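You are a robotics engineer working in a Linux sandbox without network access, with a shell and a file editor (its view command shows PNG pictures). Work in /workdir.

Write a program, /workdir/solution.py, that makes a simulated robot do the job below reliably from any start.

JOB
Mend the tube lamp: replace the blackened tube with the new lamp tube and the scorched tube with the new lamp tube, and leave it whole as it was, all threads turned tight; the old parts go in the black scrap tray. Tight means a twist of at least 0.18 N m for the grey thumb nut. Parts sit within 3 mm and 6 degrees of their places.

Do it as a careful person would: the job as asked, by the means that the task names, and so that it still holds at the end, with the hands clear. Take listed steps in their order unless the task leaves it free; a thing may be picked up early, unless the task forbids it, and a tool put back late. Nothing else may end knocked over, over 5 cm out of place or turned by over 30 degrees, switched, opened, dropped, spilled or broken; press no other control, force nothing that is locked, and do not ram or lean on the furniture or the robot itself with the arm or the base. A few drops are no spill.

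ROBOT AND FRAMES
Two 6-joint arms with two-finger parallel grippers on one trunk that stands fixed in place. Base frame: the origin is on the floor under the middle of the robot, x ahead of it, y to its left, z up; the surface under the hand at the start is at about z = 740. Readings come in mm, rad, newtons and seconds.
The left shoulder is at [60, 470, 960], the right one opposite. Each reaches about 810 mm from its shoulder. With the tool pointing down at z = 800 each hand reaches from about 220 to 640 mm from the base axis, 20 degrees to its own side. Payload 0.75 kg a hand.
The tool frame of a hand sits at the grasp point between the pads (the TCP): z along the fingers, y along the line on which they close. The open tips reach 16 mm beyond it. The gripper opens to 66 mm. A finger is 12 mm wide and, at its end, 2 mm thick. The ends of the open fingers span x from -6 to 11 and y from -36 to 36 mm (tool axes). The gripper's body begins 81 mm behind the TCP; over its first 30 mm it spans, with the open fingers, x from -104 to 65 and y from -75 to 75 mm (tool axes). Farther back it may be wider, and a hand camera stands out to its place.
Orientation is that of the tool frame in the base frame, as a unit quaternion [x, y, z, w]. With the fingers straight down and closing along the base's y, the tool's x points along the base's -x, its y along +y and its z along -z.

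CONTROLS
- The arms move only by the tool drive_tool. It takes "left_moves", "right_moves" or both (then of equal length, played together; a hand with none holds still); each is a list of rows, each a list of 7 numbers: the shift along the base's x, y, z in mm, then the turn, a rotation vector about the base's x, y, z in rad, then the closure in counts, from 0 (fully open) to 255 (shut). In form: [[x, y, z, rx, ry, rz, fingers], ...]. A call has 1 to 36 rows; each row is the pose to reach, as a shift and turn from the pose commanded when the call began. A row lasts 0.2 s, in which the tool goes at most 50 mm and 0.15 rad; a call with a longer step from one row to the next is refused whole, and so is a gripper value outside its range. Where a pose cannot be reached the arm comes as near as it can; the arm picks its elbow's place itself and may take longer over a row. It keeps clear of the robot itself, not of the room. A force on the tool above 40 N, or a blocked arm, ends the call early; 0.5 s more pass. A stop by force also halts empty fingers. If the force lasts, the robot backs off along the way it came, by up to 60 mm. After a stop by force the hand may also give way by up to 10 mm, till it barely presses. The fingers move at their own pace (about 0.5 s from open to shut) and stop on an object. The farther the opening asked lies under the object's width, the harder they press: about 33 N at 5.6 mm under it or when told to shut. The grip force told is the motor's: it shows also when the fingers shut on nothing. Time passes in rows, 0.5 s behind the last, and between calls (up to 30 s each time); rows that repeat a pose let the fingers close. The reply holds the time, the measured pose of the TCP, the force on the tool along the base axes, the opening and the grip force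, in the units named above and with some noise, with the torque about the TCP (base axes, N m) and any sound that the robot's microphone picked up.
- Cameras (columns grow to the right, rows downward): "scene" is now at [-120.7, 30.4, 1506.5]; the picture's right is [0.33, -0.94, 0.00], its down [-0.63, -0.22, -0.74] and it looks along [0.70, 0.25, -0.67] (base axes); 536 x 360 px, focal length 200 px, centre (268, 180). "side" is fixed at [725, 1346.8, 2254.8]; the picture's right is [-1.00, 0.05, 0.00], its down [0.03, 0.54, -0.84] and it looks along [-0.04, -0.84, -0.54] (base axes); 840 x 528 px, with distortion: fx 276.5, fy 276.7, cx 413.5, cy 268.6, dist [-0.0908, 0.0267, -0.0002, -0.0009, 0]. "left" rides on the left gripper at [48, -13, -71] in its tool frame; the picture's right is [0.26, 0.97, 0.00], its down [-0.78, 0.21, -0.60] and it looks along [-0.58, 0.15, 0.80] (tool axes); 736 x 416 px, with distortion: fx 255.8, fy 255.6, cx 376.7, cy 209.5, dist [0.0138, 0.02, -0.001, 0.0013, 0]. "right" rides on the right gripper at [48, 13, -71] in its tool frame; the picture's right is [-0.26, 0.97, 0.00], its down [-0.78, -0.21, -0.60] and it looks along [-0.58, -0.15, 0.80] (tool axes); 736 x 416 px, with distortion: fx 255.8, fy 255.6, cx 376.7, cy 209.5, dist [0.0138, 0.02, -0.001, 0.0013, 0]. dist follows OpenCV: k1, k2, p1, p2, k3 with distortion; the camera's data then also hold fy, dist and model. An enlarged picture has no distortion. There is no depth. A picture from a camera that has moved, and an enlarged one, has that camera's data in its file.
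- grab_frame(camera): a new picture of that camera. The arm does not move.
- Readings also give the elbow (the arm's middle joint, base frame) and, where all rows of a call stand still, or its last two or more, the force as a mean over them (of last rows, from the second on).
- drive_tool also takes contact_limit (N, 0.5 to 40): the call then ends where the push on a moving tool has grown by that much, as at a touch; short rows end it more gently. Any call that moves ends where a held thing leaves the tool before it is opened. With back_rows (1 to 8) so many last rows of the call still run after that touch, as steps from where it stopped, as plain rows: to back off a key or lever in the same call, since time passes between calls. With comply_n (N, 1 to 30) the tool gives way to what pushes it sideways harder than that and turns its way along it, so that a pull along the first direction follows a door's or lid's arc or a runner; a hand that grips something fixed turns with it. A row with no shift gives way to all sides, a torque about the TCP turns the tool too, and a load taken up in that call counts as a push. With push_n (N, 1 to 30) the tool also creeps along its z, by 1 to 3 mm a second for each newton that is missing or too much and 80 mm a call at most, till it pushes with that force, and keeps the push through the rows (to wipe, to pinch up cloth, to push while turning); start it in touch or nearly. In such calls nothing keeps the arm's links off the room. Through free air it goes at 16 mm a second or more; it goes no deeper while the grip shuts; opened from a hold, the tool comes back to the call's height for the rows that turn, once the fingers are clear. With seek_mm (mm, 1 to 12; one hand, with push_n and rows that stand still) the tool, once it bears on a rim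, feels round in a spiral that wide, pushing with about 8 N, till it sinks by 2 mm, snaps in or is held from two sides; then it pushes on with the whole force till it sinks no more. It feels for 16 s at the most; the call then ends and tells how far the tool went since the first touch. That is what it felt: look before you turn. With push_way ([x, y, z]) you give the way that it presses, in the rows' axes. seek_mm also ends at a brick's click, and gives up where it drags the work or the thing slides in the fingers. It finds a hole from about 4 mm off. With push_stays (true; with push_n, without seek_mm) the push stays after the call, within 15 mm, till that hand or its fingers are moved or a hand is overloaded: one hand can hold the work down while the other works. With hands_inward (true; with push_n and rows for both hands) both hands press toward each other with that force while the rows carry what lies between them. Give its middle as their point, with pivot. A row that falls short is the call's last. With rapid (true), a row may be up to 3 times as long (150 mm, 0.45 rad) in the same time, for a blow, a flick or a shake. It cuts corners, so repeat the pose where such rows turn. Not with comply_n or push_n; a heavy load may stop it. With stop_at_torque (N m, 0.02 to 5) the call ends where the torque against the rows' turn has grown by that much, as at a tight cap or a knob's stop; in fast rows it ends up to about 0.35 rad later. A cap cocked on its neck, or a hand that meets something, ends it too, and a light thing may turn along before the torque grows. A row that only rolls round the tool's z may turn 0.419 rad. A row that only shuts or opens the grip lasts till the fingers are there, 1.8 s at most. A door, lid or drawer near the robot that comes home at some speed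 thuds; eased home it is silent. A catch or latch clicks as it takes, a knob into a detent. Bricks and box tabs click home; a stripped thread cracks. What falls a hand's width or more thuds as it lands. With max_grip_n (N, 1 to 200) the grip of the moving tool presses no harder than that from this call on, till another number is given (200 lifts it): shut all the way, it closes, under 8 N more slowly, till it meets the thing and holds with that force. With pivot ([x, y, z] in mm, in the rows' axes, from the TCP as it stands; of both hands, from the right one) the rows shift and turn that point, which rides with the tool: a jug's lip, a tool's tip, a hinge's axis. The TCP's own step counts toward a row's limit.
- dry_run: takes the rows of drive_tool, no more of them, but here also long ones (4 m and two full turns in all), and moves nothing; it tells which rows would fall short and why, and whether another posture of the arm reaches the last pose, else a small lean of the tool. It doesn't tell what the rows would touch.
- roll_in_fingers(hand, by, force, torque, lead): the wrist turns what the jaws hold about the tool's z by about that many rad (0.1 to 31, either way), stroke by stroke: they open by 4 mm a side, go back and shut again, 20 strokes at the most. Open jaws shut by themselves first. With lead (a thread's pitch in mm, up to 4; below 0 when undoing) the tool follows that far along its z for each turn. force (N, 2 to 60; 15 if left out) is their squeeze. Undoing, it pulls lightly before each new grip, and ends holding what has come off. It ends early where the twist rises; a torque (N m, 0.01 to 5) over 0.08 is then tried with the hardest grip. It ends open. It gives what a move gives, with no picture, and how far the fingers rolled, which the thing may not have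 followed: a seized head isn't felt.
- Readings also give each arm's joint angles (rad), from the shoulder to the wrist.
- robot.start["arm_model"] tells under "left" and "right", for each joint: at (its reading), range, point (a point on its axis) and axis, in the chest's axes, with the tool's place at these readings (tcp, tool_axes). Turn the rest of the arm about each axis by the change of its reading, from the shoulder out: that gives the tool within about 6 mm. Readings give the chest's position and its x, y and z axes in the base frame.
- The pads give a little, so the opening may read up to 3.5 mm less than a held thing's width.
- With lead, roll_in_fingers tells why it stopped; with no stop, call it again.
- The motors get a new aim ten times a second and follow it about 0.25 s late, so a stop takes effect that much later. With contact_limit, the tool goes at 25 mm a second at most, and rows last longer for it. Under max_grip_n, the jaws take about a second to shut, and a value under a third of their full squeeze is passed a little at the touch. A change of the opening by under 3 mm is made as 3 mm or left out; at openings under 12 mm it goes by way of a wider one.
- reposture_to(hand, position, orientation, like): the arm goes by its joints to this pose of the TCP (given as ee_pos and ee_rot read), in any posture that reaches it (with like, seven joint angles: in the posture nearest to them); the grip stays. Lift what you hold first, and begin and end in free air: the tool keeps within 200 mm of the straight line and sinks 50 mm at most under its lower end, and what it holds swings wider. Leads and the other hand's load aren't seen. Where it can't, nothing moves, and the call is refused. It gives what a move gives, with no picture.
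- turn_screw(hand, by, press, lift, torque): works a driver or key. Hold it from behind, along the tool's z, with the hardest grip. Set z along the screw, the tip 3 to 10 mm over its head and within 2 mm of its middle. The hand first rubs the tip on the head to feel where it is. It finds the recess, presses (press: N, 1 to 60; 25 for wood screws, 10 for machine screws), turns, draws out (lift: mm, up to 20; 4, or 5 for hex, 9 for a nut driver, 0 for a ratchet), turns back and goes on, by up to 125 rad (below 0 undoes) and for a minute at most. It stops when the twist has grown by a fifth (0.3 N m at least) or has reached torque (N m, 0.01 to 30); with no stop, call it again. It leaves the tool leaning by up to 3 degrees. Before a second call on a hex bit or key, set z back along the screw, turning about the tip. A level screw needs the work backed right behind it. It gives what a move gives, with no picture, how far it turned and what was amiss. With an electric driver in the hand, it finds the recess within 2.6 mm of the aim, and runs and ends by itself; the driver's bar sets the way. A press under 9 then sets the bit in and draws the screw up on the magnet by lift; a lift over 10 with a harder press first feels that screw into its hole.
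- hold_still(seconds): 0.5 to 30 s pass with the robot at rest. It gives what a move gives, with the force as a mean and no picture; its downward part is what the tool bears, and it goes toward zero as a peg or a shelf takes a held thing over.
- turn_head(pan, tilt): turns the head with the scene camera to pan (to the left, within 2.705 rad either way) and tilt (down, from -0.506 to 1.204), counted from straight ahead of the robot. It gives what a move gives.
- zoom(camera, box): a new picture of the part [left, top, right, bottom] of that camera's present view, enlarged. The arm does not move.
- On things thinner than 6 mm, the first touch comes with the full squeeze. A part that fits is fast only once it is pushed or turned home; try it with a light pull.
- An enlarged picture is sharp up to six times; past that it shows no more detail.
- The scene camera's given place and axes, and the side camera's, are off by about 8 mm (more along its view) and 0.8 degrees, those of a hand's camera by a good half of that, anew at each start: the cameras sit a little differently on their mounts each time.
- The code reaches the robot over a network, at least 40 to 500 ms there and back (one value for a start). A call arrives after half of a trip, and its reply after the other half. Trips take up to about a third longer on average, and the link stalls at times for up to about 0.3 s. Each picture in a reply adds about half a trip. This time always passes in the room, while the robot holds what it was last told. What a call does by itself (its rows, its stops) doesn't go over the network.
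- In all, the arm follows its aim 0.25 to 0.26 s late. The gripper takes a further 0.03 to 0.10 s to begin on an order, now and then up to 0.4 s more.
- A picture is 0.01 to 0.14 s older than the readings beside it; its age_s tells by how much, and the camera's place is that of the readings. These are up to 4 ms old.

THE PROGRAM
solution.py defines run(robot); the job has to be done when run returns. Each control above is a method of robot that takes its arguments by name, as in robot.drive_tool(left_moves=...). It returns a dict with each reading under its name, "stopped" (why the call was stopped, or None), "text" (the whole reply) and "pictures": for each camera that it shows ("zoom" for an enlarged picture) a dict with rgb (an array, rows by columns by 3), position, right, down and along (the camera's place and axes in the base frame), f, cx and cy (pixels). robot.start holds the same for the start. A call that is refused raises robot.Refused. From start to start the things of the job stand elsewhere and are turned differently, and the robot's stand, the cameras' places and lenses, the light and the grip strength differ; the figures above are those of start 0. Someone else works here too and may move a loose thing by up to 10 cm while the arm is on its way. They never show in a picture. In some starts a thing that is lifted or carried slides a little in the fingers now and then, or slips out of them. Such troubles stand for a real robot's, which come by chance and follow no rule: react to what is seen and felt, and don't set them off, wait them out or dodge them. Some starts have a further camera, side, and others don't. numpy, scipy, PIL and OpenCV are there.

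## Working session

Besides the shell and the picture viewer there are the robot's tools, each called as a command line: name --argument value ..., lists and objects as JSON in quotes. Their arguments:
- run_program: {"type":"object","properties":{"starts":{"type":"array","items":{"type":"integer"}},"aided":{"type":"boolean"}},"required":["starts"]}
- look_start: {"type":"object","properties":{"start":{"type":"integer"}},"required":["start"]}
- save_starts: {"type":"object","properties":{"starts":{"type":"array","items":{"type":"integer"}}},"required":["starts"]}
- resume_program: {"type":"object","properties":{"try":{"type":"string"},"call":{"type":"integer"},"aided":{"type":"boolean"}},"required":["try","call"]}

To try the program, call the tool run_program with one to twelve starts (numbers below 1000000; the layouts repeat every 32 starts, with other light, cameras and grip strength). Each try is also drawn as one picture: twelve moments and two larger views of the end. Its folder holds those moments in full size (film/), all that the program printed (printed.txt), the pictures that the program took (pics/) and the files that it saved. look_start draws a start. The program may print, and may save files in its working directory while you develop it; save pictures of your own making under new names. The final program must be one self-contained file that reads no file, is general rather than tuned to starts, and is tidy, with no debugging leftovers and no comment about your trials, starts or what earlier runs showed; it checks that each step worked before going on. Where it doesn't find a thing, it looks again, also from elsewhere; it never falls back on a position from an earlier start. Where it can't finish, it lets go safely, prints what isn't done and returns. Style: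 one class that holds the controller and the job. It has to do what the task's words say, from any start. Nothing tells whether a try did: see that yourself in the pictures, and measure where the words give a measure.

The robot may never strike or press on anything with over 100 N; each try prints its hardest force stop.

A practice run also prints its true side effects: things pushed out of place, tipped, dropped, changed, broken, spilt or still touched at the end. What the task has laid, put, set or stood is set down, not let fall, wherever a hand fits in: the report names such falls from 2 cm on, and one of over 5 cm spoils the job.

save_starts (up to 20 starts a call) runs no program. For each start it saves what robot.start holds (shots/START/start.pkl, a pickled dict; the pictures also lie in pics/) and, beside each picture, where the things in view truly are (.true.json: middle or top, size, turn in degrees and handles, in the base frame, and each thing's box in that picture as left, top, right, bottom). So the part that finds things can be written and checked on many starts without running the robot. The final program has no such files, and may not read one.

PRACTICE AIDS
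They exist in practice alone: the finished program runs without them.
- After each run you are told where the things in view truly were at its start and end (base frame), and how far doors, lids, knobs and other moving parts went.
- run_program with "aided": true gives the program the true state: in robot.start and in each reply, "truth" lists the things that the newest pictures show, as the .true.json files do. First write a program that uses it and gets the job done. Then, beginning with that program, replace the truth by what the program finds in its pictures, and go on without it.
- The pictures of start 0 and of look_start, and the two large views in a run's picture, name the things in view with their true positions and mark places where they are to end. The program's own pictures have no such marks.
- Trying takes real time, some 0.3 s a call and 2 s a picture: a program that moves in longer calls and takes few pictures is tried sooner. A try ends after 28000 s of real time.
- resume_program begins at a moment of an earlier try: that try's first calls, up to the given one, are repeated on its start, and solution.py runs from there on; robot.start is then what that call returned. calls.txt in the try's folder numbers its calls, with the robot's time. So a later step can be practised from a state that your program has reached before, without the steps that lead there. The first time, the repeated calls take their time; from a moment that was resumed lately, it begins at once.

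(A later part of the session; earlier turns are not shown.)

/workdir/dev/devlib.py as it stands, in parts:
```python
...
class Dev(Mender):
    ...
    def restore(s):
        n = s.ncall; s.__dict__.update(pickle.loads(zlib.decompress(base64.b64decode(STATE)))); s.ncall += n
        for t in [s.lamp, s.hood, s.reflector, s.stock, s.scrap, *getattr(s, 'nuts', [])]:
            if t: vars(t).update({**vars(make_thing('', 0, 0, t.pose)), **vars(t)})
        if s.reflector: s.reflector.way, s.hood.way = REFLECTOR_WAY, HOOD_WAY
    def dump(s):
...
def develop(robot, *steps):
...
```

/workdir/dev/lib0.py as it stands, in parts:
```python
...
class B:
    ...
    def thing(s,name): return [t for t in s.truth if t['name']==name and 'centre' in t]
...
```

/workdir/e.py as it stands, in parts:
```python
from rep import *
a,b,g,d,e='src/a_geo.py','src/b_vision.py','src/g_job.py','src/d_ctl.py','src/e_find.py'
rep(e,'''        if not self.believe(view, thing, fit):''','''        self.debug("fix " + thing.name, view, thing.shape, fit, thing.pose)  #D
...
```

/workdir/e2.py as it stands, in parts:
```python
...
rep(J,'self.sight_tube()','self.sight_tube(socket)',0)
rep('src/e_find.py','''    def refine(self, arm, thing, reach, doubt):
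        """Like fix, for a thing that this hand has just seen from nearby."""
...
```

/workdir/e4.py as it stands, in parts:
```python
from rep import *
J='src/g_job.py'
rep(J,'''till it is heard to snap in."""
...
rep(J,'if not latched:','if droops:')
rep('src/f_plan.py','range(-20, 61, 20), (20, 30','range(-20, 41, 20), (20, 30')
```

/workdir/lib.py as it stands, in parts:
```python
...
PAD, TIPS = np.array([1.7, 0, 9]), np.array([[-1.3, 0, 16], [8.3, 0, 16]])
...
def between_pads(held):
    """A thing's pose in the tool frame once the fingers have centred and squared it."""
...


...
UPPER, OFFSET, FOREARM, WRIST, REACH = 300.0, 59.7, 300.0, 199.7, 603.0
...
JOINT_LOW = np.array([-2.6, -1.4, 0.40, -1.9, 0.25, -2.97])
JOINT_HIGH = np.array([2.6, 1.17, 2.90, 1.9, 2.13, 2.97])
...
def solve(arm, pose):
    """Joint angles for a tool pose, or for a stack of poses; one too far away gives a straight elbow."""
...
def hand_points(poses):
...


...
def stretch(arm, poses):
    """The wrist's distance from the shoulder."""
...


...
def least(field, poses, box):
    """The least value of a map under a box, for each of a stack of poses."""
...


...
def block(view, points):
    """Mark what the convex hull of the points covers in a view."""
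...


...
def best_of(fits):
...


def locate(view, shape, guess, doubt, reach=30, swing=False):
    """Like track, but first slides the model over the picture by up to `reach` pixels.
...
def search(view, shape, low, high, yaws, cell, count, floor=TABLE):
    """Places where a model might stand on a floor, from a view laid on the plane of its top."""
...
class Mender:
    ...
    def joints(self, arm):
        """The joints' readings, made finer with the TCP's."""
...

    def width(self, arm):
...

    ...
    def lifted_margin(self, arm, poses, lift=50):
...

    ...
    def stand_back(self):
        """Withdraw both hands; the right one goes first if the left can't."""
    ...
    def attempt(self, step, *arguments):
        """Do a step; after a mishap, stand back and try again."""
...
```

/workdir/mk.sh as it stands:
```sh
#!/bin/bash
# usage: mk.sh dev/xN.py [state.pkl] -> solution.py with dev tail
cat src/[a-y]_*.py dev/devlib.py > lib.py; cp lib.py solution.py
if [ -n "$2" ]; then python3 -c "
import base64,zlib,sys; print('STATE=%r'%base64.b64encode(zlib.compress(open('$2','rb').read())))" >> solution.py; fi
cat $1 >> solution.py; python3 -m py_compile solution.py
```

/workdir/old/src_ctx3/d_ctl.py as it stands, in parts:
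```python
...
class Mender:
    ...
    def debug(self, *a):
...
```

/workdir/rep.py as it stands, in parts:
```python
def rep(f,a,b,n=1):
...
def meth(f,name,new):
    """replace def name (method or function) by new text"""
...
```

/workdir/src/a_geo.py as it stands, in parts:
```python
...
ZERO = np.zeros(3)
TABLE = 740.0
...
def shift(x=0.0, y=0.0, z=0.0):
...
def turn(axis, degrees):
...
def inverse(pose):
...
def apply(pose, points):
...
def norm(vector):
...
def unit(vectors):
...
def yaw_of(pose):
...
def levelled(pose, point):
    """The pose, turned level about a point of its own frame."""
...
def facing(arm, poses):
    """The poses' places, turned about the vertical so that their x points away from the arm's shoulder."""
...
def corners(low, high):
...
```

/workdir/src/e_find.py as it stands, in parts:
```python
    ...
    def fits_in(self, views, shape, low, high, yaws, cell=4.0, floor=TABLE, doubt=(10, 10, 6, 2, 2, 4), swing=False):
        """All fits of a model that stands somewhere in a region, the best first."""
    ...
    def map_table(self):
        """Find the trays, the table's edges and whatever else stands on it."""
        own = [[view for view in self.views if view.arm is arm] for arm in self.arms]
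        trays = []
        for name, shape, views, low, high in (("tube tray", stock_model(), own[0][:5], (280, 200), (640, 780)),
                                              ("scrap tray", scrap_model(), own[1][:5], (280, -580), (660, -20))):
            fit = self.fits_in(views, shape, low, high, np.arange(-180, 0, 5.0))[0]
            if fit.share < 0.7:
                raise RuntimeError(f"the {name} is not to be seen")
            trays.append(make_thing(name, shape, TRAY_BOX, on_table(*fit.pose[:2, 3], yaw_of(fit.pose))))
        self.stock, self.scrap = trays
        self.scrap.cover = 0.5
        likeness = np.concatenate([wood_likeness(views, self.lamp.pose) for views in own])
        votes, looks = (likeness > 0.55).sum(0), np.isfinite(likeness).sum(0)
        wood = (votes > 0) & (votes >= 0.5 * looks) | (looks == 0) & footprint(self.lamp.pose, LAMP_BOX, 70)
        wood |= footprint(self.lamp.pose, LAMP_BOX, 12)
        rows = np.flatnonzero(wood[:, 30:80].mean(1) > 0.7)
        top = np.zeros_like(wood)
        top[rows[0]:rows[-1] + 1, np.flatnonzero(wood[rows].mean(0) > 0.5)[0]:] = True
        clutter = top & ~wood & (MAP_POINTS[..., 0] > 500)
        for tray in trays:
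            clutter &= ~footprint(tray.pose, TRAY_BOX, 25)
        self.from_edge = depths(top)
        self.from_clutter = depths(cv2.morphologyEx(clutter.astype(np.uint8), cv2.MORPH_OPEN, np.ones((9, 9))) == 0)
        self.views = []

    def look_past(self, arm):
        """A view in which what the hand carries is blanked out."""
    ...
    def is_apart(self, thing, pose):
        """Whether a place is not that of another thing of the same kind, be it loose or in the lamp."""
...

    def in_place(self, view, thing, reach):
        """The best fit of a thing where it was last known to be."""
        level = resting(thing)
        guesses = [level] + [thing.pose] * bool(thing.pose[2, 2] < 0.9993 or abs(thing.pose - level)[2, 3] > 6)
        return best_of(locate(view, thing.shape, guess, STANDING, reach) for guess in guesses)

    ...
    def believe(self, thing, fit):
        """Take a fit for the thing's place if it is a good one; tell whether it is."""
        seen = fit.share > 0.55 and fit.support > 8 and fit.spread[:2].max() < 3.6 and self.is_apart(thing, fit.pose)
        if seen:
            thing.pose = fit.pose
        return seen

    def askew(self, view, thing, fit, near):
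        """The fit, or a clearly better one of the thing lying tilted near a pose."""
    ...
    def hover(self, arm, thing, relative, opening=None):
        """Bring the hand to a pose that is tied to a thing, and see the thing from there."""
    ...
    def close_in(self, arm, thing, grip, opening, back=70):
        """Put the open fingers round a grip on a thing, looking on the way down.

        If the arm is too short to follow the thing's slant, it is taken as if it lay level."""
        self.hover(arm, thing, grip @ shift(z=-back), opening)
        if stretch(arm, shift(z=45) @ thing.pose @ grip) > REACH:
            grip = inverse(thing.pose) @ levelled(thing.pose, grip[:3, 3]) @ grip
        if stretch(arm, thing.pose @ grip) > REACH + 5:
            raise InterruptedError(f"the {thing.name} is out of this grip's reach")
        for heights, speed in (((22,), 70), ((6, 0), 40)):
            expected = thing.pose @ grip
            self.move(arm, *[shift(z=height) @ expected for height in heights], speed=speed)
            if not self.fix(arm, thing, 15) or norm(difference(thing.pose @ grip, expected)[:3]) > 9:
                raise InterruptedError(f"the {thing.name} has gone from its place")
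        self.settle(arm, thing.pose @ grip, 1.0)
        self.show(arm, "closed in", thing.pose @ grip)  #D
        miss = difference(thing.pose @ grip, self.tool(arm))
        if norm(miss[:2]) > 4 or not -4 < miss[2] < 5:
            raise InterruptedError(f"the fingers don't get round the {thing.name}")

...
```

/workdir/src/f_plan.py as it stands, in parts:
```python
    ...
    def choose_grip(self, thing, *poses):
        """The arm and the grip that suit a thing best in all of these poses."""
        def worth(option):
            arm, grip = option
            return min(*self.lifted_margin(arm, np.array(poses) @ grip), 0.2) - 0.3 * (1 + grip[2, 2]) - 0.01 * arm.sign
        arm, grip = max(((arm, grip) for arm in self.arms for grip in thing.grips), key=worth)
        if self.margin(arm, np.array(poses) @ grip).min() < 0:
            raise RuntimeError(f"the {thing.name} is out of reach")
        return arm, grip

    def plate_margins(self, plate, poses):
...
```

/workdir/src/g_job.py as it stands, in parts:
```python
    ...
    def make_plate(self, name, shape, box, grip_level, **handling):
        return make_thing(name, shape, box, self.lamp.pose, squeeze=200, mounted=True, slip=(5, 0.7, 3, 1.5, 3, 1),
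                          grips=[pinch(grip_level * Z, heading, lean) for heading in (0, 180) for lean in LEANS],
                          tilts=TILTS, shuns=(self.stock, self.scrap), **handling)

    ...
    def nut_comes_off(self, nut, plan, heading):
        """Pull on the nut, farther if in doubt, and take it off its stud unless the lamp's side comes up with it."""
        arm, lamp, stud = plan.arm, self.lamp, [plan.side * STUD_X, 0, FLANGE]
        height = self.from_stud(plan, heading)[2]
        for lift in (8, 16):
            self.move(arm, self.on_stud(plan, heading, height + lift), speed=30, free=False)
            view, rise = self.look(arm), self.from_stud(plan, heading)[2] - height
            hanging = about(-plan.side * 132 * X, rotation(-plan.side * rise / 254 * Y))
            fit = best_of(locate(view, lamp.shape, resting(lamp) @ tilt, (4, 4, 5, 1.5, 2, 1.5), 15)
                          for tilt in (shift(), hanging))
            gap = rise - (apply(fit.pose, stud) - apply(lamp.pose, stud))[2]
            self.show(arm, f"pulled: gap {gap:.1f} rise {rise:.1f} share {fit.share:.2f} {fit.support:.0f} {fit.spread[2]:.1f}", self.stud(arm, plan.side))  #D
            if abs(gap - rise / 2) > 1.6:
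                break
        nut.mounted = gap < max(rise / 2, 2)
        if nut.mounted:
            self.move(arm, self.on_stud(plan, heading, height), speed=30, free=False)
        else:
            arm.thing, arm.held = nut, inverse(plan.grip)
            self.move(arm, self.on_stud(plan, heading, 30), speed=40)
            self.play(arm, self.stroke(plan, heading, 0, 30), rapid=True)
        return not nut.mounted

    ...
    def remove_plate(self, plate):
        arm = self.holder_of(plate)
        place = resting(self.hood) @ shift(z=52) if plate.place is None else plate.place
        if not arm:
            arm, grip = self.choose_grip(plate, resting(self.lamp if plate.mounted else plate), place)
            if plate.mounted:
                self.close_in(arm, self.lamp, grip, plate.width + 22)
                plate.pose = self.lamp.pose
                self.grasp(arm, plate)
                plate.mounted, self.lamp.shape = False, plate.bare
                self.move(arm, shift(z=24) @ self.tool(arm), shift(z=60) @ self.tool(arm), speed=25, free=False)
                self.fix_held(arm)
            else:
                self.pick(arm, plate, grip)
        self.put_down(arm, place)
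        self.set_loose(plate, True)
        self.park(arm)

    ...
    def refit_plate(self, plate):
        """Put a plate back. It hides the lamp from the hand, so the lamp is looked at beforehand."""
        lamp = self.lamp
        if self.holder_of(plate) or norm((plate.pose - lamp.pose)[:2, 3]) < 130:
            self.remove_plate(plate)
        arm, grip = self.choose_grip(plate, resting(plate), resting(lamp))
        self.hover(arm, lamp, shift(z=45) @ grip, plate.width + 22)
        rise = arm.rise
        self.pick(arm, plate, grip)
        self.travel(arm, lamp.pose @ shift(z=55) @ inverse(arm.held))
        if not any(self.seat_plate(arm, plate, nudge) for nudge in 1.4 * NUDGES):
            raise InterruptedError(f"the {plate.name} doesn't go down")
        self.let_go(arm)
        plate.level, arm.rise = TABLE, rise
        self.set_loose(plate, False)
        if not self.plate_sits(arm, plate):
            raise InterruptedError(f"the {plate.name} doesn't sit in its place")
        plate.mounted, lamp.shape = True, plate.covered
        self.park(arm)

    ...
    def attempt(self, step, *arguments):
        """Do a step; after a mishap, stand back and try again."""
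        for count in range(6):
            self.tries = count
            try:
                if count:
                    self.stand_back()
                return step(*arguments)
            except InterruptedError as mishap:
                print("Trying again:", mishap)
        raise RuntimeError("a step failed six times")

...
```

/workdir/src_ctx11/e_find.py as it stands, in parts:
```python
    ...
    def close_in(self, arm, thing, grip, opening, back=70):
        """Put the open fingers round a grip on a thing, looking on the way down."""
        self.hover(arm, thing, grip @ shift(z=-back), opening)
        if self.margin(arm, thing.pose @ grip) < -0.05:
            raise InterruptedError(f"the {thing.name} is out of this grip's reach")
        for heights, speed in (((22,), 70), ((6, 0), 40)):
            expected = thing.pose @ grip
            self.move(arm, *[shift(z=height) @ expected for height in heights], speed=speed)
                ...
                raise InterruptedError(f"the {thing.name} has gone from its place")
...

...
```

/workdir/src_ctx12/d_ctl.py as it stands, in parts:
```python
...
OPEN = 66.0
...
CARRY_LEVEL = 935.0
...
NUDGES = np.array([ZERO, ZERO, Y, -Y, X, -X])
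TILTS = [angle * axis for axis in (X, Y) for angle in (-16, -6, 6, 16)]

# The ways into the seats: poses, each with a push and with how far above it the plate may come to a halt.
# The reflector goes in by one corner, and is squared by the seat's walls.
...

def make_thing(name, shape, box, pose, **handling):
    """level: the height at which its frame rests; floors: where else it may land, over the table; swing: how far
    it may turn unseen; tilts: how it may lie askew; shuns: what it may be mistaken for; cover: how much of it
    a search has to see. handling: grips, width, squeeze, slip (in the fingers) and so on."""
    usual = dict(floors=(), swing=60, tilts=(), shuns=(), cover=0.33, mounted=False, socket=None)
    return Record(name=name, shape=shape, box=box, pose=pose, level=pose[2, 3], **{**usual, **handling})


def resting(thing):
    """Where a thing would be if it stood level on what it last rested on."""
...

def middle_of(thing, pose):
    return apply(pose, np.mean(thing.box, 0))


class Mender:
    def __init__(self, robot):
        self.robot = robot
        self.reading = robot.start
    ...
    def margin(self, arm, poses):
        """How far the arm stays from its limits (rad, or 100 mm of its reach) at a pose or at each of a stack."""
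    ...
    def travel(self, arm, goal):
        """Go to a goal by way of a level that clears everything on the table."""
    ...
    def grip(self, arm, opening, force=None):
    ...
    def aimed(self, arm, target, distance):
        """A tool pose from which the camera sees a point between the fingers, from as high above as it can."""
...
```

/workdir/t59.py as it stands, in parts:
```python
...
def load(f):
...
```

```bash
cd /workdir && cp -r src src_ctx13 && cat > p1.py <<'E'
from rep import *
g,e,d,f='src/g_job.py','src/e_find.py','src/d_ctl.py','src/f_plan.py'
rep(g,"if abs(gap - rise / 2) > 1.6:","if gap < 1.6 or abs(gap - rise / 2) > 1.6:")
rep(e,"self.scrap.cover = 0.5","self.scrap.cover = 0.42")
meth(d,'make_thing','''
def make_thing(name, shape, box, pose, **handling):
    """level: the height at which its frame rests; floors: where else it may land, over the table; swing: how far
    it may turn unseen; tilts: how it may lie askew; slopes: how it may lean on something after a fall;
    shuns: what it may be mistaken for; cover: how much of it a search has to see; share: how much of that has to
    match. handling: grips, width, squeeze, slip (in the fingers) and so on."""
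    usual = dict(floors=(), swing=60, tilts=(), slopes=(), shuns=(), cover=0.33, share=0.55, mounted=False, socket=None)
    return Record(name=name, shape=shape, box=box, pose=pose, level=pose[2, 3], **{**usual, **handling})
''')
rep(d,"TILTS = [angle * axis for axis in (X, Y) for angle in (-16, -6, 6, 16)]\n","TILTS = [angle * axis for axis in (X, Y) for angle in (-16, -6, 6, 16)]\nSLOPES = [turn(axis, angle) for axis in unit(np.array([X, X + Y, Y, Y - X])) for angle in (-42, -22, 22, 42)]\n")
rep(g,"tilts=TILTS, shuns=(self.stock, self.scrap), **handling)","tilts=TILTS, slopes=SLOPES, shuns=(self.stock, self.scrap), share=0.68, **handling)")
rep(e,"""        seen = fit.share > 0.55 and fit.support > 8 and fit.spread[:2].max() < 3.6 and self.is_apart(thing, fit.pose)
""","""        seen = fit.share > thing.share and self.is_plausible(thing, fit)
""")
rep(e,"""    def in_place(self, view""","""    def is_plausible(self, thing, fit):
        return fit.support > 8 and fit.spread[:2].max() < 3.6 and self.is_apart(thing, fit.pose)

    def in_place(self, view""")
meth(e,'find','''
    def lying_fits(self, view, thing, yaws, reach):
        """Fits of a thing that lies about level, in its last known place or round it."""
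        levels = [thing.level] + [TABLE + floor for floor in thing.floors if abs(TABLE + floor - thing.level) > 6]
        fits = [fit for level in levels
                for fit in self.fits_in([view], thing.shape, thing.pose[:2, 3] - reach, thing.pose[:2, 3] + reach,
                                        yaws, 1 + size_of(thing) / 120, level, (10, 10, 3, 2, 2, 4))]
        fits.append(self.in_place(view, thing, 12))
        fits[-1].score += 8 * (fits[-1].share > 0.85)
        fits = sorted((fit for fit in fits if self.is_apart(thing, fit.pose)), key=lambda fit: -fit.score)
        return fits + [self.askew(view, thing, fit, fit.pose) for fit in fits[:3] if fits[0].share < 0.9]

    def leaning_fits(self, view, thing, yaws):
        """Good fits of a thing that has fallen from where it was last known to be, and leans on something."""
        pivot, fits = np.r_[thing.pose[:2, 3], TABLE + 60], []
        for slope in (about(pivot, slope) for slope in thing.slopes):
            sloped = Record(**{**vars(view), "pose": inverse(slope) @ view.pose})
            guesses = search(sloped, thing.shape, pivot[:2] - 120, pivot[:2] + 120, yaws, 3.3, 2,
                             pivot[2] - thing.shape.centre[2])
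            fits += [locate(view, thing.shape, slope @ guess, (15, 15, 20, 8, 8, 5), 15) for guess in guesses]
        return [fit for fit in fits if fit.share > 0.87]

    def find(self, arm, thing):
        """Search for a thing round its last known place, from above and from other sides; wider after each mishap."""
        reach = 150 + 40 * min(self.tries, 5)
        middle = facing(arm, shift(*middle_of(thing, resting(thing))))
        yaws = yaw_of(thing.pose) + np.arange(-thing.swing, thing.swing + 1, 5.0)
        beside = [side * arm.sign * Y for side in (230, 170, -230, -170)]
        for offset in beside if arm.thing else reach * np.array([ZERO, 0.85 * Y, -0.85 * Y, -0.6 * X, 0.6 * X]):
            pose = self.aimed(arm, apply(middle, offset), 110 + reach + 0.4 * size_of(thing))
            if pose is None or pose[2, 3] < CARRY_LEVEL - 30:
                continue
            self.travel(arm, pose)
            if not arm.thing and arm.opening < OPEN:
                self.grip(arm, OPEN)
            view = self.look_past(arm)
            for other in thing.shuns:
                block(view, apply(other.pose, corners(*other.box)))
            fits = self.lying_fits(view, thing, yaws, reach)
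            if not fits or best_of(fits).share < 0.92:
                fits += self.leaning_fits(view, thing, yaws)
            fit = max((fit for fit in fits if self.is_plausible(thing, fit)), key=lambda fit: fit.score * fit.share,
                      default=None)
            if fit: self.debug("find " + thing.name, view, thing.shape, fit, thing.pose)  #D
            if fit and fit.share > 0.72 and fit.cover > thing.cover:
                thing.pose, level = fit.pose, levelled(fit.pose, thing.shape.centre)[2, 3]
                if thing.floors and abs(level - thing.level) > 5:
                    thing.level = level
                return
        raise InterruptedError(f"the {thing.name} is not to be seen")
''')
rep(d,"""def middle_of(thing, pose):
    return apply(pose, np.mean(thing.box, 0))
""","""def middle_of(thing, pose):
    return apply(pose, np.mean(thing.box, 0))


def size_of(thing):
    return norm(np.subtract(*thing.box)[:2])
""")
E
python3 p1.py && sed -n 30,96p src/a_geo.py
```

```text
def turn(axis, degrees):
    return rotation(axis * np.radians(degrees))


def about(point, pose):
    """The motion `pose`, made about a point."""
    return shift(*point) @ pose @ shift(*-np.asarray(point, float))


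def inverse(pose):
    result = np.eye(4)
    result[:3, :3] = pose[:3, :3].T
    result[:3, 3] = -pose[:3, :3].T @ pose[:3, 3]
    return result


def apply(pose, points):
    return np.asarray(points, float) @ pose[:3, :3].T + pose[:3, 3]


def rotvec(pose):
    return Rotation.from_matrix(pose[:3, :3]).as_rotvec()


def difference(goal, pose):
    """Shift and turn, in the common frame, that lead from pose to goal."""
    return np.r_[goal[:3, 3] - pose[:3, 3], rotvec(goal @ inverse(pose))]


def norm(vector):
    return float(np.linalg.norm(vector))


def unit(vectors):
    return vectors / (np.linalg.norm(vectors, axis=-1, keepdims=True) + 1e-12)


def yaw_of(pose):
    return np.degrees(np.arctan2(pose[1, 0], pose[0, 0]))


def tipped(x, y, z, front=0.0, left=0.0):
    """A plate's pose from its seat, with its front and its left side lowered by so many degrees."""
    return shift(x, y, z) @ about(84 * Z, turn(X, front) @ turn(Y, -left))


def on_table(x, y, yaw):
    return shift(x, y, TABLE) @ turn(Z, yaw)


def levelled(pose, point):
    """The pose, turned level about a point of its own frame."""
    return shift(*apply(pose, point)) @ turn(Z, yaw_of(pose)) @ shift(*-point)


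def hand(point, heading, lean=0.0):
    """Tool pose, fingers down; the camera looks, and the fingers lean, toward the heading."""
    return shift(*point) @ turn(Z, heading) @ turn(Y, 180 - lean)


def pinch(point, heading, lean=0.0):
    """Tool pose with the pads' middle over a point and the lowest fingertip at its height."""
    pose = hand([0, 0, 0], heading, lean)
    pad, low = apply(pose, PAD), apply(pose, TIPS)[:, 2].min()
    return shift(*(np.asarray(point) - [pad[0], pad[1], low])) @ pose
```

```bash
cd /workdir && cat > p2.py <<'E'
from rep import *
g,e,d,f='src/g_job.py','src/e_find.py','src/d_ctl.py','src/f_plan.py'
rep(e,'''        """Put the open fingers round a grip on a thing, looking on the way down.

        If the arm is too short to follow the thing's slant, it is taken as if it lay level."""
        self.hover(arm, thing, grip @ shift(z=-back), opening)
        if stretch(arm, shift(z=45) @ thing.pose @ grip) > REACH:
            grip = inverse(thing.pose) @ levelled(thing.pose, grip[:3, 3]) @ grip
        if stretch(arm, thing.pose @ grip) > REACH + 5:
            raise InterruptedError(f"the {thing.name} is out of this grip's reach")
''','''        """Put the open fingers round a grip on a thing, looking on the way down."""
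        self.hover(arm, thing, grip @ shift(z=-back), opening)
        if stretch(arm, shift(z=45) @ thing.pose @ grip) > REACH:
            grip = self.long_grip(arm, thing, grip)
''')
rep(f,'''        arm, grip = max(((arm, grip) for arm in self.arms for grip in thing.grips), key=worth)
        if self.margin(arm, np.array(poses) @ grip).min() < 0:
            raise RuntimeError(f"the {thing.name} is out of reach")
        return arm, grip
''','''        return max(product(self.arms, thing.grips), key=worth)

    def long_grip(self, arm, thing, grip):
        """For a grip that is too far away: one that takes the thing as if it lay level, leaning outward if need be."""
        upright = levelled(thing.pose, grip[:3, 3]) @ grip
        tips, across = apply(upright, TIPS).mean(0), facing(arm, upright)[:3, 1]
        for lean in range(0, 25, 2):
            pose = shift(z=lean / 5) @ about(tips, turn(across, -lean)) @ upright
            if stretch(arm, pose) < REACH + 5 * (lean == 0) and pose[2, 2] < -0.69:
                return inverse(thing.pose) @ pose
        raise InterruptedError(f"the {thing.name} is out of reach")
''')
rep(g,"arm, grip = self.choose_grip(plate, resting(self.lamp if plate.mounted else plate), place)","arm, grip = self.choose_grip(plate, resting(self.lamp) if plate.mounted else plate.pose, place)")
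rep(g,"arm, grip = self.choose_grip(plate, resting(plate), resting(lamp))","arm, grip = self.choose_grip(plate, plate.pose, resting(lamp))")
rep(g,'''        self.travel(arm, lamp.pose @ shift(z=55) @ inverse(arm.held))
''','''        seated = lamp.pose @ inverse(arm.held)
        if self.margin(arm, seated) < -0.02 or seated[2, 2] > -0.79:
            raise InterruptedError(f"the {plate.name} needs a better grip")
        self.travel(arm, shift(z=55) @ seated)
''')
rep(g,"for count in range(6):","for count in range(8):")
rep(g,"a step failed six times","a step failed again and again")
E
python3 p2.py && ./mk.sh dev/all.py && cat > t70.py <<'E'
from t59 import *
seen=set()
for f in sorted(glob.glob('runs/04[024]_start*/state_arrange_bench.pkl'),reverse=True):
    st=int(f.split('start')[1].split('/')[0])
    if st%32 in seen: continue
    seen.add(st%32)
    m=load(f); s='%3d L%2d'%(st,st%32)
    for p in (m.hood,m.reflector):
        if p.place is None: s+=' | on hood'; continue
        room=np.min([m.room(m.lamp),m.from_clutter],0)
        moves=np.array([shift(*(d*np.array([np.cos(a),np.sin(a),0])))@p.place for a in np.radians(range(0,360,15)) for d in (60,80,100)])
        free=(least(room,moves,p.box)>0)&(least(m.from_edge,moves,p.box)>-20)
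        bad=lim=long=back=0
        for pose in moves[free]:
            p.pose=pose; a,g=m.choose_grip(p,pose,resting(m.lamp))
            if stretch(a,shift(z=45)@pose@g)>REACH:
                try: g=m.long_grip(a,p,g); long+=1
                except InterruptedError: bad+=1; continue
            q=solve(a,pose@g)-a.offsets
            lim+=np.minimum(q-JOINT_LOW,JOINT_HIGH-q).min()<0
            back+=m.margin(a,p.place@inverse(between_pads(inverse(g))))<0
        s+=' | %s %4.0f free %2d long %2d bad %2d lim %d back %d'%(p.place[:2,3].round(),yaw_of(p.place),free.sum(),long,bad,lim,back)
    print(s)
E
./py t70.py
```

```text
243 L19 | [600. 360.] -120 free 18 long  1 bad  0 lim 2 back 0 | [ 620. -240.]  -90 free 22 long  8 bad  0 lim 10 back 0
225 L 1 | [ 320. -190.] -100 free  4 long  0 bad  0 lim 0 back 0 | [ 580. -150.] -160 free  9 long  0 bad  0 lim 0 back 0
220 L28 | [ 360. -130.]    0 free 18 long  0 bad  0 lim 1 back 0 | [ 590. -140.]  -90 free 12 long  7 bad  0 lim 7 back 0
219 L27 | [ 700. -370.] -150 free 10 long  7 bad  2 lim 8 back 0 | [580. 320.] -180 free  5 long  0 bad  0 lim 0 back 0
215 L23 | [ 700. -360.] -150 free 13 long 10 bad  2 lim 10 back 0 | [610. 360.] -110 free  8 long  0 bad  0 lim 1 back 0
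214 L22 | [ 660. -260.] -110 free 30 long 22 bad  3 lim 24 back 0 | [420. 360.]  170 free 18 long  0 bad  0 lim 0 back 0
213 L21 | [360. -90.]  170 free 11 long  3 bad  0 lim 4 back 0 | on hood
210 L18 | [ 630. -310.] -100 free 37 long 21 bad  0 lim 23 back 0 | on hood
203 L11 | [690. 320.] -150 free  5 long  4 bad  1 lim 4 back 0 | on hood
202 L10 | [ 670. -390.] -120 free 15 long 13 bad  0 lim 13 back 0 | [ 560. -170.] -120 free  1 long  0 bad  0 lim 0 back 0
201 L 9 | [470. 370.]  170 free 12 long  0 bad  0 lim 0 back 0 | on hood
200 L 8 | [480. 300.]  150 free  7 long  0 bad  0 lim 0 back 0 | [ 310. -230.]  -90 free  6 long  0 bad  0 lim 0 back 0
199 L 7 | [500. 240.]  150 free 28 long  0 bad  0 lim 0 back 0 | [ 310. -280.]  -90 free  9 long  0 bad  0 lim 0 back 0
191 L31 | [ 380. -220.]  160 free 12 long  0 bad  0 lim 0 back 0 | on hood
190 L30 | [510. 340.]  170 free 40 long  0 bad  0 lim 0 back 0 | on hood
186 L26 | [ 640. -310.] -100 free 29 long 23 bad  0 lim 24 back 0 | [500. 300.]  160 free 12 long  0 bad  0 lim 0 back 0
185 L25 | [430. 400.]  -10 free 24 long  0 bad  0 lim 0 back 0 | on hood
177 L17 | [ 620. -330.] -100 free 12 long  8 bad  0 lim 11 back 0 | [420. 330.]    0 free 10 long  0 bad  0 lim 0 back 0
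176 L16 | [410. 440.]   10 free 12 long  0 bad  0 lim 0 back 0 | on hood
175 L15 | [440. 360.]  -10 free  6 long  0 bad  0 lim 0 back 0 | [ 710. -300.] -150 free 28 long 14 bad  7 lim 14 back 0
174 L14 | [550. 410.]   20 free 16 long  0 bad  0 lim 0 back 0 | on hood
173 L13 | [650. 250.] -160 free  6 long  3 bad  0 lim 4 back 1 | on hood
172 L12 | [550. 350.] -110 free 11 long  0 bad  0 lim 0 back 0 | on hood
165 L 5 | [560. 290.]  -10 free  6 long  0 bad  0 lim 0 back 0 | on hood
160 L 0 | [500. 320.]  -20 free 36 long  0 bad  0 lim 0 back 0 | [670. 470.]  160 free 21 long  0 bad  0 lim 0 back 4
```

```bash
cd /workdir && cat > p3.py <<'E'
from rep import *
meth('src/f_plan.py','long_grip','''
    def long_grip(self, arm, thing, grip):
        """For a grip that is too far away: one that takes the thing as if it lay level, leaning outward if need be."""
        upright = levelled(thing.pose, grip[:3, 3]) @ grip
        tips, across = apply(upright, TIPS).mean(0), facing(arm, upright)[:3, 1]
        poses = [shift(z=lean / 5) @ about(tips, turn(across, -lean)) @ upright for lean in range(0, 25, 2)]
        best = min((pose for pose in poses if pose[2, 2] < -0.69), key=lambda pose: max(stretch(arm, pose), REACH - 4))
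        if stretch(arm, best) > REACH + 5:
            raise InterruptedError(f"the {thing.name} is out of reach")
        return inverse(thing.pose) @ best
''')
rep('dev/devlib.py',"        if s.reflector: s.reflector.way","        for p in (s.hood, s.reflector):\n            if p: p.slopes, p.share = SLOPES, 0.68\n        if s.reflector: s.reflector.way")
E
python3 p3.py; cat > dev/x73.py <<'E'
def run(robot):
    def go(m):
        for a in m.arms: a.command, a.synced, a.give = m.joints(a), False, np.zeros(6); a.opening = m.width(a)
        m.stand_back(); m.attempt(m.refit_plate, m.hood)
    develop(robot, go)
E
./mk.sh dev/x73.py runs/044_start215/state_reflector.pkl; sed -n '570,575p' runs/044_start215/calls.txt | cut -c1-100
```

```text
570 1223.7 s grab_frame
571 1225.8 s drive_tool
572 1226.0 s grab_frame
573 1231.2 s drive_tool
574 1232.2 s drive_tool
575 1233.5 s drive_tool
```

resume_program --try "044_start215" --call 572 --aided true

```text
start 215: the program ran to its end; ended at 1609 s after 165 calls; force stops 0; side effects: none; picture: runs/047_start215/film.png
truly, at the start (base frame, mm): tube lamp middle [474.0, 180.0, 799.0], turned -137.0 degrees; lamp hood middle [451.0, 204.0, 851.0], turned -137.0 degrees; lamp tube middle [446.0, 528.0, 762.0], turned -107.0 degrees; lamp tube middle [430.0, 473.0, 762.0], turned -107.0 degrees; grey thumb nut middle [541.0, 287.0, 855.0], turned -137.0 degrees; grey thumb nut middle [362.0, 121.0, 855.0], turned -137.0 degrees; black scrap tray top [508.0, -243.0, 744.0], turned -71.0 degrees; black scrap tray middle [508.0, -243.0, 755.0], turned -71.0 degrees; blue tube tray middle [441.0, 500.0, 752.0], turned -107.0 degrees
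truly, at the end (base frame, mm): tube lamp middle [467.0, 53.0, 799.0], turned -132.0 degrees; lamp reflector middle [443.0, 76.0, 819.0], turned -132.0 degrees; lamp hood middle [792.0, -383.0, 763.0], turned -151.0 degrees; lamp tube middle [509.0, 116.0, 806.0], turned -132.0 degrees; lamp tube middle [442.0, 42.0, 806.0], turned -132.0 degrees; grey thumb nut middle [433.0, 367.0, 747.0], turned -118.0 degrees; grey thumb nut middle [503.0, 617.0, 747.0], turned -122.0 degrees; blackened tube middle [497.0, -214.0, 753.0], turned 110.0 degrees; scorched tube middle [518.0, -264.0, 753.0], turned 109.0 degrees; black scrap tray top [508.0, -243.0, 744.0], turned -71.0 degrees; black scrap tray middle [508.0, -243.0, 755.0], turned -71.0 degrees; blue tube tray middle [441.0, 499.0, 752.0], turned -107.0 degrees
truly, parts that move: pink mailer left inner wall turns from 90 (shut) to 0 (open) degrees: 0 at the start, 0 to 0 on the way, 0 at the end
```

```bash
cd /workdir; grep -vE "gap|TRUTH" runs/047_start215/out.txt | cut -c1-170 | head -50
```

```text
  [580] r fix lamp share 0.94 sup 201 sc 135 cov 0.37 sp 0.4 moved [-0.2  0.1 -1.6] [-0.  -0.4 -0.2]
  [583] r fix hood share 0.33 sup 36 sc -11 cov 0.14 sp 3.9 moved [ -3.9 -11.   -8.7] [-0.  15.8 -0.9]
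  [586] r find hood share 0.66 sup 127 sc 58 cov 0.72 sp 0.7 moved [-68.4  63.7  -0.2] [ 0.  -0.8 -0.4]
  [588] r find hood share 0.71 sup 120 sc 62 cov 0.62 sp 1.2 moved [-68.7  60.9   1.1] [-0.6 -1.  -0.2]
  [590] r find hood share 0.88 sup 110 sc 73 cov 0.64 sp 0.7 moved [-68.2  63.6   0.7] [-0.3 -0.7 -0.3]
  [593] r fix hood share 0.95 sup 101 sc 67 cov 0.43 sp 1.0 moved [ 0.1 -0.5 -2.3] [ 0.6 -0.1 -0.2]
  [595] r fix hood share 0.94 sup 87 sc 57 cov 0.39 sp 1.0 moved [-1.1 -0.2  0.6] [-0.3 -0.3  0.1]
    <596> right hand out of reach, approached as far as the arm can: row 4 (row 4: joint 2 at its end (1 is at the shoulder); short by 3.0 mm and 0.0 rad)
Trying again: the right arm was stopped
  [609] r fix lamp share 0.91 sup 203 sc 135 cov 0.37 sp 0.4 moved [-0.3 -0.2  0.1] [-0.  -0.1 -0. ]
  [612] r fix hood share 0.94 sup 94 sc 64 cov 0.41 sp 1.0 moved [ 1.1  0.4 -0.3] [0.2 0.3 0. ]
  [614] r fix hood share 0.96 sup 91 sc 60 cov 0.41 sp 0.9 moved [-1.8 -0.2  0.9] [-0.1 -0.2  0.1]
    <615> right hand out of reach, approached as far as the arm can: row 3 (row 3: joint 2 at its end (1 is at the shoulder); short by 6.0 mm and 0.017 rad)
Trying again: the right arm was stopped
  [628] r fix lamp share 0.94 sup 206 sc 137 cov 0.37 sp 0.4 moved [ 0.1 -0.1  0.1] [ 0.  -0.  -0.1]
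  [631] r fix hood share 0.90 sup 92 sc 61 cov 0.40 sp 1.0 moved [ 1.6 -0.1 -1. ] [ 0.3  0.2 -0.1]
  [633] r fix hood share 0.91 sup 90 sc 58 cov 0.40 sp 1.0 moved [-1.2  0.1  0.2] [-0.4 -0.2  0.1]
    <634> right hand out of reach, approached as far as the arm can: row 3 (row 3: joint 2 at its end (1 is at the shoulder); short by 6.0 mm and 0.0 rad)
Trying again: the right arm was stopped
  [647] r fix lamp share 0.96 sup 212 sc 140 cov 0.39 sp 0.4 moved [ 0.1 -0.2  0. ] [-0.1 -0.   0. ]
  [650] r fix hood share 0.88 sup 87 sc 57 cov 0.38 sp 1.1 moved [ 1.5  0.4 -0.2] [ 0.3  0.2 -0.1]
  [652] r fix hood share 0.92 sup 96 sc 62 cov 0.43 sp 0.8 moved [-0.6  0.2  1.2] [-0.1 -0.1  0.1]
    <653> right hand out of reach, approached as far as the arm can: row 7 (row 7: joint 2 at its end (1 is at the shoulder); short by 4.0 mm and 0.0 rad)
Trying again: the right arm was stopped
  [666] r fix lamp share 0.95 sup 209 sc 137 cov 0.38 sp 0.4 moved [ 0.1  0.2 -0.3] [ 0.   0.1 -0. ]
  [669] r fix hood share 0.93 sup 97 sc 64 cov 0.42 sp 1.0 moved [ 0.3 -0.3 -1.3] [ 0.3  0.1 -0.1]
  [671] r fix hood share 0.94 sup 100 sc 65 cov 0.45 sp 0.8 moved [-0.7 -0.3  0.3] [-0.4 -0.3  0.2]
    <672> right hand out of reach, approached as far as the arm can: row 6 (row 6: joint 2 at its end (1 is at the shoulder); short by 4.0 mm and 0.0 rad)
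Trying again: the right arm was stopped
  [685] r fix lamp share 0.95 sup 201 sc 136 cov 0.37 sp 0.4 moved [-0.3  0.4  0.2] [ 0.1 -0.   0.1]
  [688] r fix hood share 0.92 sup 91 sc 61 cov 0.40 sp 1.0 moved [ 0.9  0.1 -0.3] [ 0.2  0.2 -0.1]
  [690] r fix hood share 0.92 sup 90 sc 57 cov 0.40 sp 1.0 moved [-0.4 -0.5 -0.6] [-0.3 -0.5  0.1]
    <691> right hand out of reach, approached as far as the arm can: row 4 (row 4: joint 2 at its end (1 is at the shoulder); short by 5.0 mm and 0.0 rad)
Trying again: the right arm was stopped
  [704] r fix lamp share 0.94 sup 209 sc 136 cov 0.38 sp 0.4 moved [ 0.1 -0.3 -0.1] [-0.   0.  -0.1]
  [707] r fix hood share 0.94 sup 94 sc 63 cov 0.41 sp 1.0 moved [0.5 0.6 0.5] [ 0.2  0.6 -0.2]
  [709] r fix hood share 0.94 sup 88 sc 58 cov 0.40 sp 1.0 moved [-0.9 -0.8 -0.1] [-0.2 -0.4  0. ]
    <710> right hand out of reach, approached as far as the arm can: row 3 (row 3: joint 2 at its end (1 is at the shoulder); short by 6.0 mm and 0.0 rad)
Trying again: the right arm was stopped
  [723] r fix lamp share 0.95 sup 211 sc 139 cov 0.38 sp 0.4 moved [-0.  -0.1  0.3] [-0. -0. -0.]
  [726] r fix hood share 0.93 sup 91 sc 61 cov 0.40 sp 1.1 moved [0.4 0.7 0.4] [ 0.3  0.4 -0.1]
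  [728] r fix hood share 0.94 sup 86 sc 56 cov 0.38 sp 1.0 moved [-0.4 -0.2 -0.1] [-0.3 -0.3 -0. ]
    <729> right hand out of reach, approached as far as the arm can: row 4 (row 4: joint 2 at its end (1 is at the shoulder); short by 4.0 mm and 0.0 rad)
Trying again: the right arm was stopped
Traceback (most recent call last):
  File "solution.py", line 2303, in develop
    step(m) if callable(step) else (getattr(m, step)(), m.checkpoint(step))
    ~~~~^^^
  File "solution.py", line 2311, in go
    m.stand_back(); m.attempt(m.refit_plate, m.hood)
```

```bash
cd /workdir && cat > p3.py <<'E'
from rep import *
meth('src/f_plan.py','long_grip','''
    def long_grip(self, arm, thing, grip):
        """For a grip that is too far away: one that takes the thing as if it lay level, leaning outward if need be."""
        upright, leans = levelled(thing.pose, grip[:3, 3]) @ grip, np.arange(0, 25, 2)
        tips, across = apply(upright, TIPS).mean(0), facing(arm, upright)[:3, 1]
        poses = np.array([shift(z=lean / 5) @ about(tips, turn(across, -lean)) @ upright for lean in leans])
        margins = self.margin(arm, poses) - (poses[:, 2, 2] > -0.66)
        best = (np.minimum(margins, 0.02) - leans / 250).argmax()
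        if margins[best] < -0.05:
            raise InterruptedError(f"the {thing.name} is out of reach")
        return inverse(thing.pose) @ poses[best]
''')
rep('src/e_find.py',"if stretch(arm, shift(z=45) @ thing.pose @ grip) > REACH:","if self.lifted_margin(arm, thing.pose @ grip, 45) < 0:")
E
python3 p3.py; ./mk.sh dev/all.py; sed -i 's/if stretch(a,shift(z=45)@pose@g)>REACH:/if m.lifted_margin(a,pose@g,45)<0:/' t70.py; ./py t70.py | grep -v "long  0 bad  0 lim 0 back 0 | on"; cat > t73.py <<'E'
from t59 import *
import json
m=load('runs/044_start215/state_reflector.pkl'); p=m.hood; p.pose=p.pose@shift(-68.5,63.3,0); print(p.pose[:3,3],yaw_of(p.pose),np.degrees(m.right.offsets))
a,g=m.choose_grip(p,p.pose,resting(m.lamp)); print(a.name,np.degrees(np.arccos(-g[2,2])))
up=levelled(p.pose,g[:3,3])@g; tips,ac=apply(up,TIPS).mean(0),facing(a,up)[:3,1]
np.set_printoptions(precision=3)
for lean in range(0,31,3):
    P=shift(z=lean/5)@about(tips,turn(ac,-lean))@up; hp=apply(inverse(p.pose),hand_points([P])[0])
    print(lean,round(np.degrees(np.arccos(-P[2,2]))),round(float(stretch(a,P))),solve(a,P)-a.offsets,round(m.margin(a,P),3),hp[hp[:,2].argmin()].round())
s=pickle.load(open(glob.glob('shots/*/start.pkl')[0],'rb')); print([j['range'] for j in s['arm_model']['right']['joints']] if 'joints' in s['arm_model']['right'] else s['arm_model']['right'])
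E
./py t73.py
```

```text
243 L19 | [600. 360.] -120 free 18 long  2 bad  0 lim 0 back 0 | [ 620. -240.]  -90 free 22 long 10 bad  0 lim 0 back 0
225 L 1 | [ 320. -190.] -100 free  4 long  0 bad  0 lim 0 back 0 | [ 580. -150.] -160 free  9 long  0 bad  0 lim 0 back 0
220 L28 | [ 360. -130.]    0 free 18 long  1 bad  0 lim 0 back 0 | [ 590. -140.]  -90 free 12 long  7 bad  0 lim 0 back 0
219 L27 | [ 700. -370.] -150 free 10 long  7 bad  3 lim 0 back 0 | [580. 320.] -180 free  5 long  0 bad  0 lim 0 back 0
215 L23 | [ 700. -360.] -150 free 13 long  9 bad  3 lim 0 back 0 | [610. 360.] -110 free  8 long  1 bad  0 lim 0 back 0
214 L22 | [ 660. -260.] -110 free 30 long 22 bad  5 lim 5 back 0 | [420. 360.]  170 free 18 long  0 bad  0 lim 0 back 0
213 L21 | [360. -90.]  170 free 11 long  4 bad  0 lim 0 back 0 | on hood
210 L18 | [ 630. -310.] -100 free 37 long 23 bad  0 lim 0 back 0 | on hood
203 L11 | [690. 320.] -150 free  5 long  4 bad  1 lim 0 back 0 | on hood
202 L10 | [ 670. -390.] -120 free 15 long 13 bad  0 lim 2 back 0 | [ 560. -170.] -120 free  1 long  0 bad  0 lim 0 back 0
200 L 8 | [480. 300.]  150 free  7 long  0 bad  0 lim 0 back 0 | [ 310. -230.]  -90 free  6 long  0 bad  0 lim 0 back 0
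199 L 7 | [500. 240.]  150 free 28 long  0 bad  0 lim 0 back 0 | [ 310. -280.]  -90 free  9 long  0 bad  0 lim 0 back 0
186 L26 | [ 640. -310.] -100 free 29 long 24 bad  0 lim 4 back 0 | [500. 300.]  160 free 12 long  0 bad  0 lim 0 back 0
177 L17 | [ 620. -330.] -100 free 12 long 11 bad  0 lim 0 back 0 | [420. 330.]    0 free 10 long  0 bad  0 lim 0 back 0
175 L15 | [440. 360.]  -10 free  6 long  0 bad  0 lim 0 back 0 | [ 710. -300.] -150 free 28 long 11 bad 10 lim 1 back 0
173 L13 | [650. 250.] -160 free  6 long  4 bad  0 lim 0 back 1 | on hood
160 L 0 | [500. 320.]  -20 free 36 long  0 bad  0 lim 0 back 0 | [670. 470.]  160 free 21 long  0 bad  0 lim 0 back 4
[ 795.5 -380.   650.7] -150.14506571552317 [ 0.8  0.6 -0.7 -1.5 -0.2 -5.2]
right 29.999999999999993
0 30 646 [ 0.047  1.362  0.209  0.278  1.111 -0.431] -0.427 [ 44.  45. 154.]
3 33 636 [ 0.046  1.37   0.209  0.289  1.054 -0.449] -0.33 [ 45. -46. 152.]
6 36 627 [ 0.045  1.378  0.209  0.303  0.995 -0.469] -0.236 [ 47. -46. 149.]
9 38 618 [ 0.044  1.388  0.209  0.319  0.937 -0.491] -0.218 [ 94. -38. 145.]
12 41 609 [ 0.043  1.398  0.209  0.338  0.877 -0.516] -0.228 [ 95. -38. 140.]
15 44 601 [ 0.042  1.283  0.465  0.408  0.696 -0.611] -0.113 [ 96. -38. 136.]
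18 47 593 [ 0.041  1.22   0.617  0.494  0.567 -0.713] -0.05 [ 96. -39. 131.]
21 50 586 [ 0.04   1.183  0.72   0.605  0.466 -0.836] -0.013 [ 97. -39. 126.]
24 53 580 [ 0.04   1.158  0.8    0.757  0.382 -0.999] 0.012 [ 96. -39. 121.]
27 56 574 [ 0.039  1.141  0.863  0.97   0.317 -1.222] 0.029 [ 96. -38. 116.]
30 59 568 [ 0.038  1.132  0.916  1.257  0.274 -1.518] 0.024 [ 95. -38. 111.]
{'at': [0.31015, -0.0288, 0.0, 1.50325, -0.00052, 1.6832, 0.3091], 'range': [[-3.05433, 3.05433], [-1.81514, 1.22173], [0.0, 0.0], [0.03491, 3.10669], [-3.05433, 3.05433], [-1.8326, 2.19911], [-3.05433, 3.05433]], 'point': [[60.0, -470.0, -48.0], [60.0, -470.0, 0.0], [60.0, -470.0, 0.0], [108.4, -454.5, 301.6], [298.0, -393.7, 320.9], [392.8, -363.3, 330.5], [391.2, -363.9, 225.8]], 'axis': [[0.0, 0.0, 1.0], [-0.3052, 0.9523, 0.0], [0.0, 0.0, 0.0], [-0.3052, 0.9523, 0.0], [0.9479, 0.3038, 0.0963], [-0.3051, 0.9523, -0.0006], [-0.0151, -0.0054, -0.9999]], 'slides': [False, False, False, False, False, False, False], 'tcp': [389.9, -364.4, 130.8], 'tool_axes': [[-0.9999, -0.0002, 0.0143], [-0.0002, 1.0, -0.0054], [-0.0143, -0.0054, -0.9999]]}
```

```bash
cd /workdir && sed -i 's/(poses\[:, 2, 2\] > -0.66)/(poses[:, 2, 2] > -0.58)/; s/if margins\[best\] < -0.05:/if margins[best] < -0.04:/' src/f_plan.py && ./mk.sh dev/x73.py runs/044_start215/state_reflector.pkl;  ./py t70.py | grep -E "bad +[1-9]"
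```

```text
214 L22 | [ 660. -260.] -110 free 30 long 22 bad  5 lim 4 back 0 | [420. 360.]  170 free 18 long  0 bad  0 lim 0 back 0
203 L11 | [690. 320.] -150 free  5 long  4 bad  1 lim 0 back 0 | on hood
186 L26 | [ 640. -310.] -100 free 29 long 22 bad  2 lim 2 back 0 | [500. 300.]  160 free 12 long  0 bad  0 lim 0 back 0
175 L15 | [440. 360.]  -10 free  6 long  0 bad  0 lim 0 back 0 | [ 710. -300.] -150 free 28 long 15 bad  6 lim 2 back 0
```

resume_program --try "044_start215" --call 572 --aided true

```text
start 215: the program ran to its end; ended at 1453 s after 80 calls; force stops 0; side effects: none; picture: runs/048_start215/film.png
truly, at the start (base frame, mm): tube lamp middle [474.0, 180.0, 799.0], turned -137.0 degrees; lamp hood middle [451.0, 204.0, 851.0], turned -137.0 degrees; lamp tube middle [446.0, 528.0, 762.0], turned -107.0 degrees; lamp tube middle [430.0, 473.0, 762.0], turned -107.0 degrees; grey thumb nut middle [541.0, 287.0, 855.0], turned -137.0 degrees; grey thumb nut middle [362.0, 121.0, 855.0], turned -137.0 degrees; black scrap tray top [508.0, -243.0, 744.0], turned -71.0 degrees; black scrap tray middle [508.0, -243.0, 755.0], turned -71.0 degrees; blue tube tray middle [441.0, 500.0, 752.0], turned -107.0 degrees
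truly, at the end (base frame, mm): tube lamp middle [467.0, 53.0, 799.0], turned -132.0 degrees; lamp reflector middle [443.0, 76.0, 819.0], turned -132.0 degrees; lamp hood middle [443.0, 76.0, 851.0], turned -132.0 degrees; grey thumb nut middle [433.0, 367.0, 747.0], turned -118.0 degrees; grey thumb nut middle [503.0, 617.0, 747.0], turned -122.0 degrees; blackened tube middle [497.0, -214.0, 753.0], turned 110.0 degrees; scorched tube middle [518.0, -264.0, 753.0], turned 109.0 degrees; black scrap tray top [508.0, -243.0, 744.0], turned -71.0 degrees; blue tube tray middle [441.0, 499.0, 752.0], turned -107.0 degrees
```

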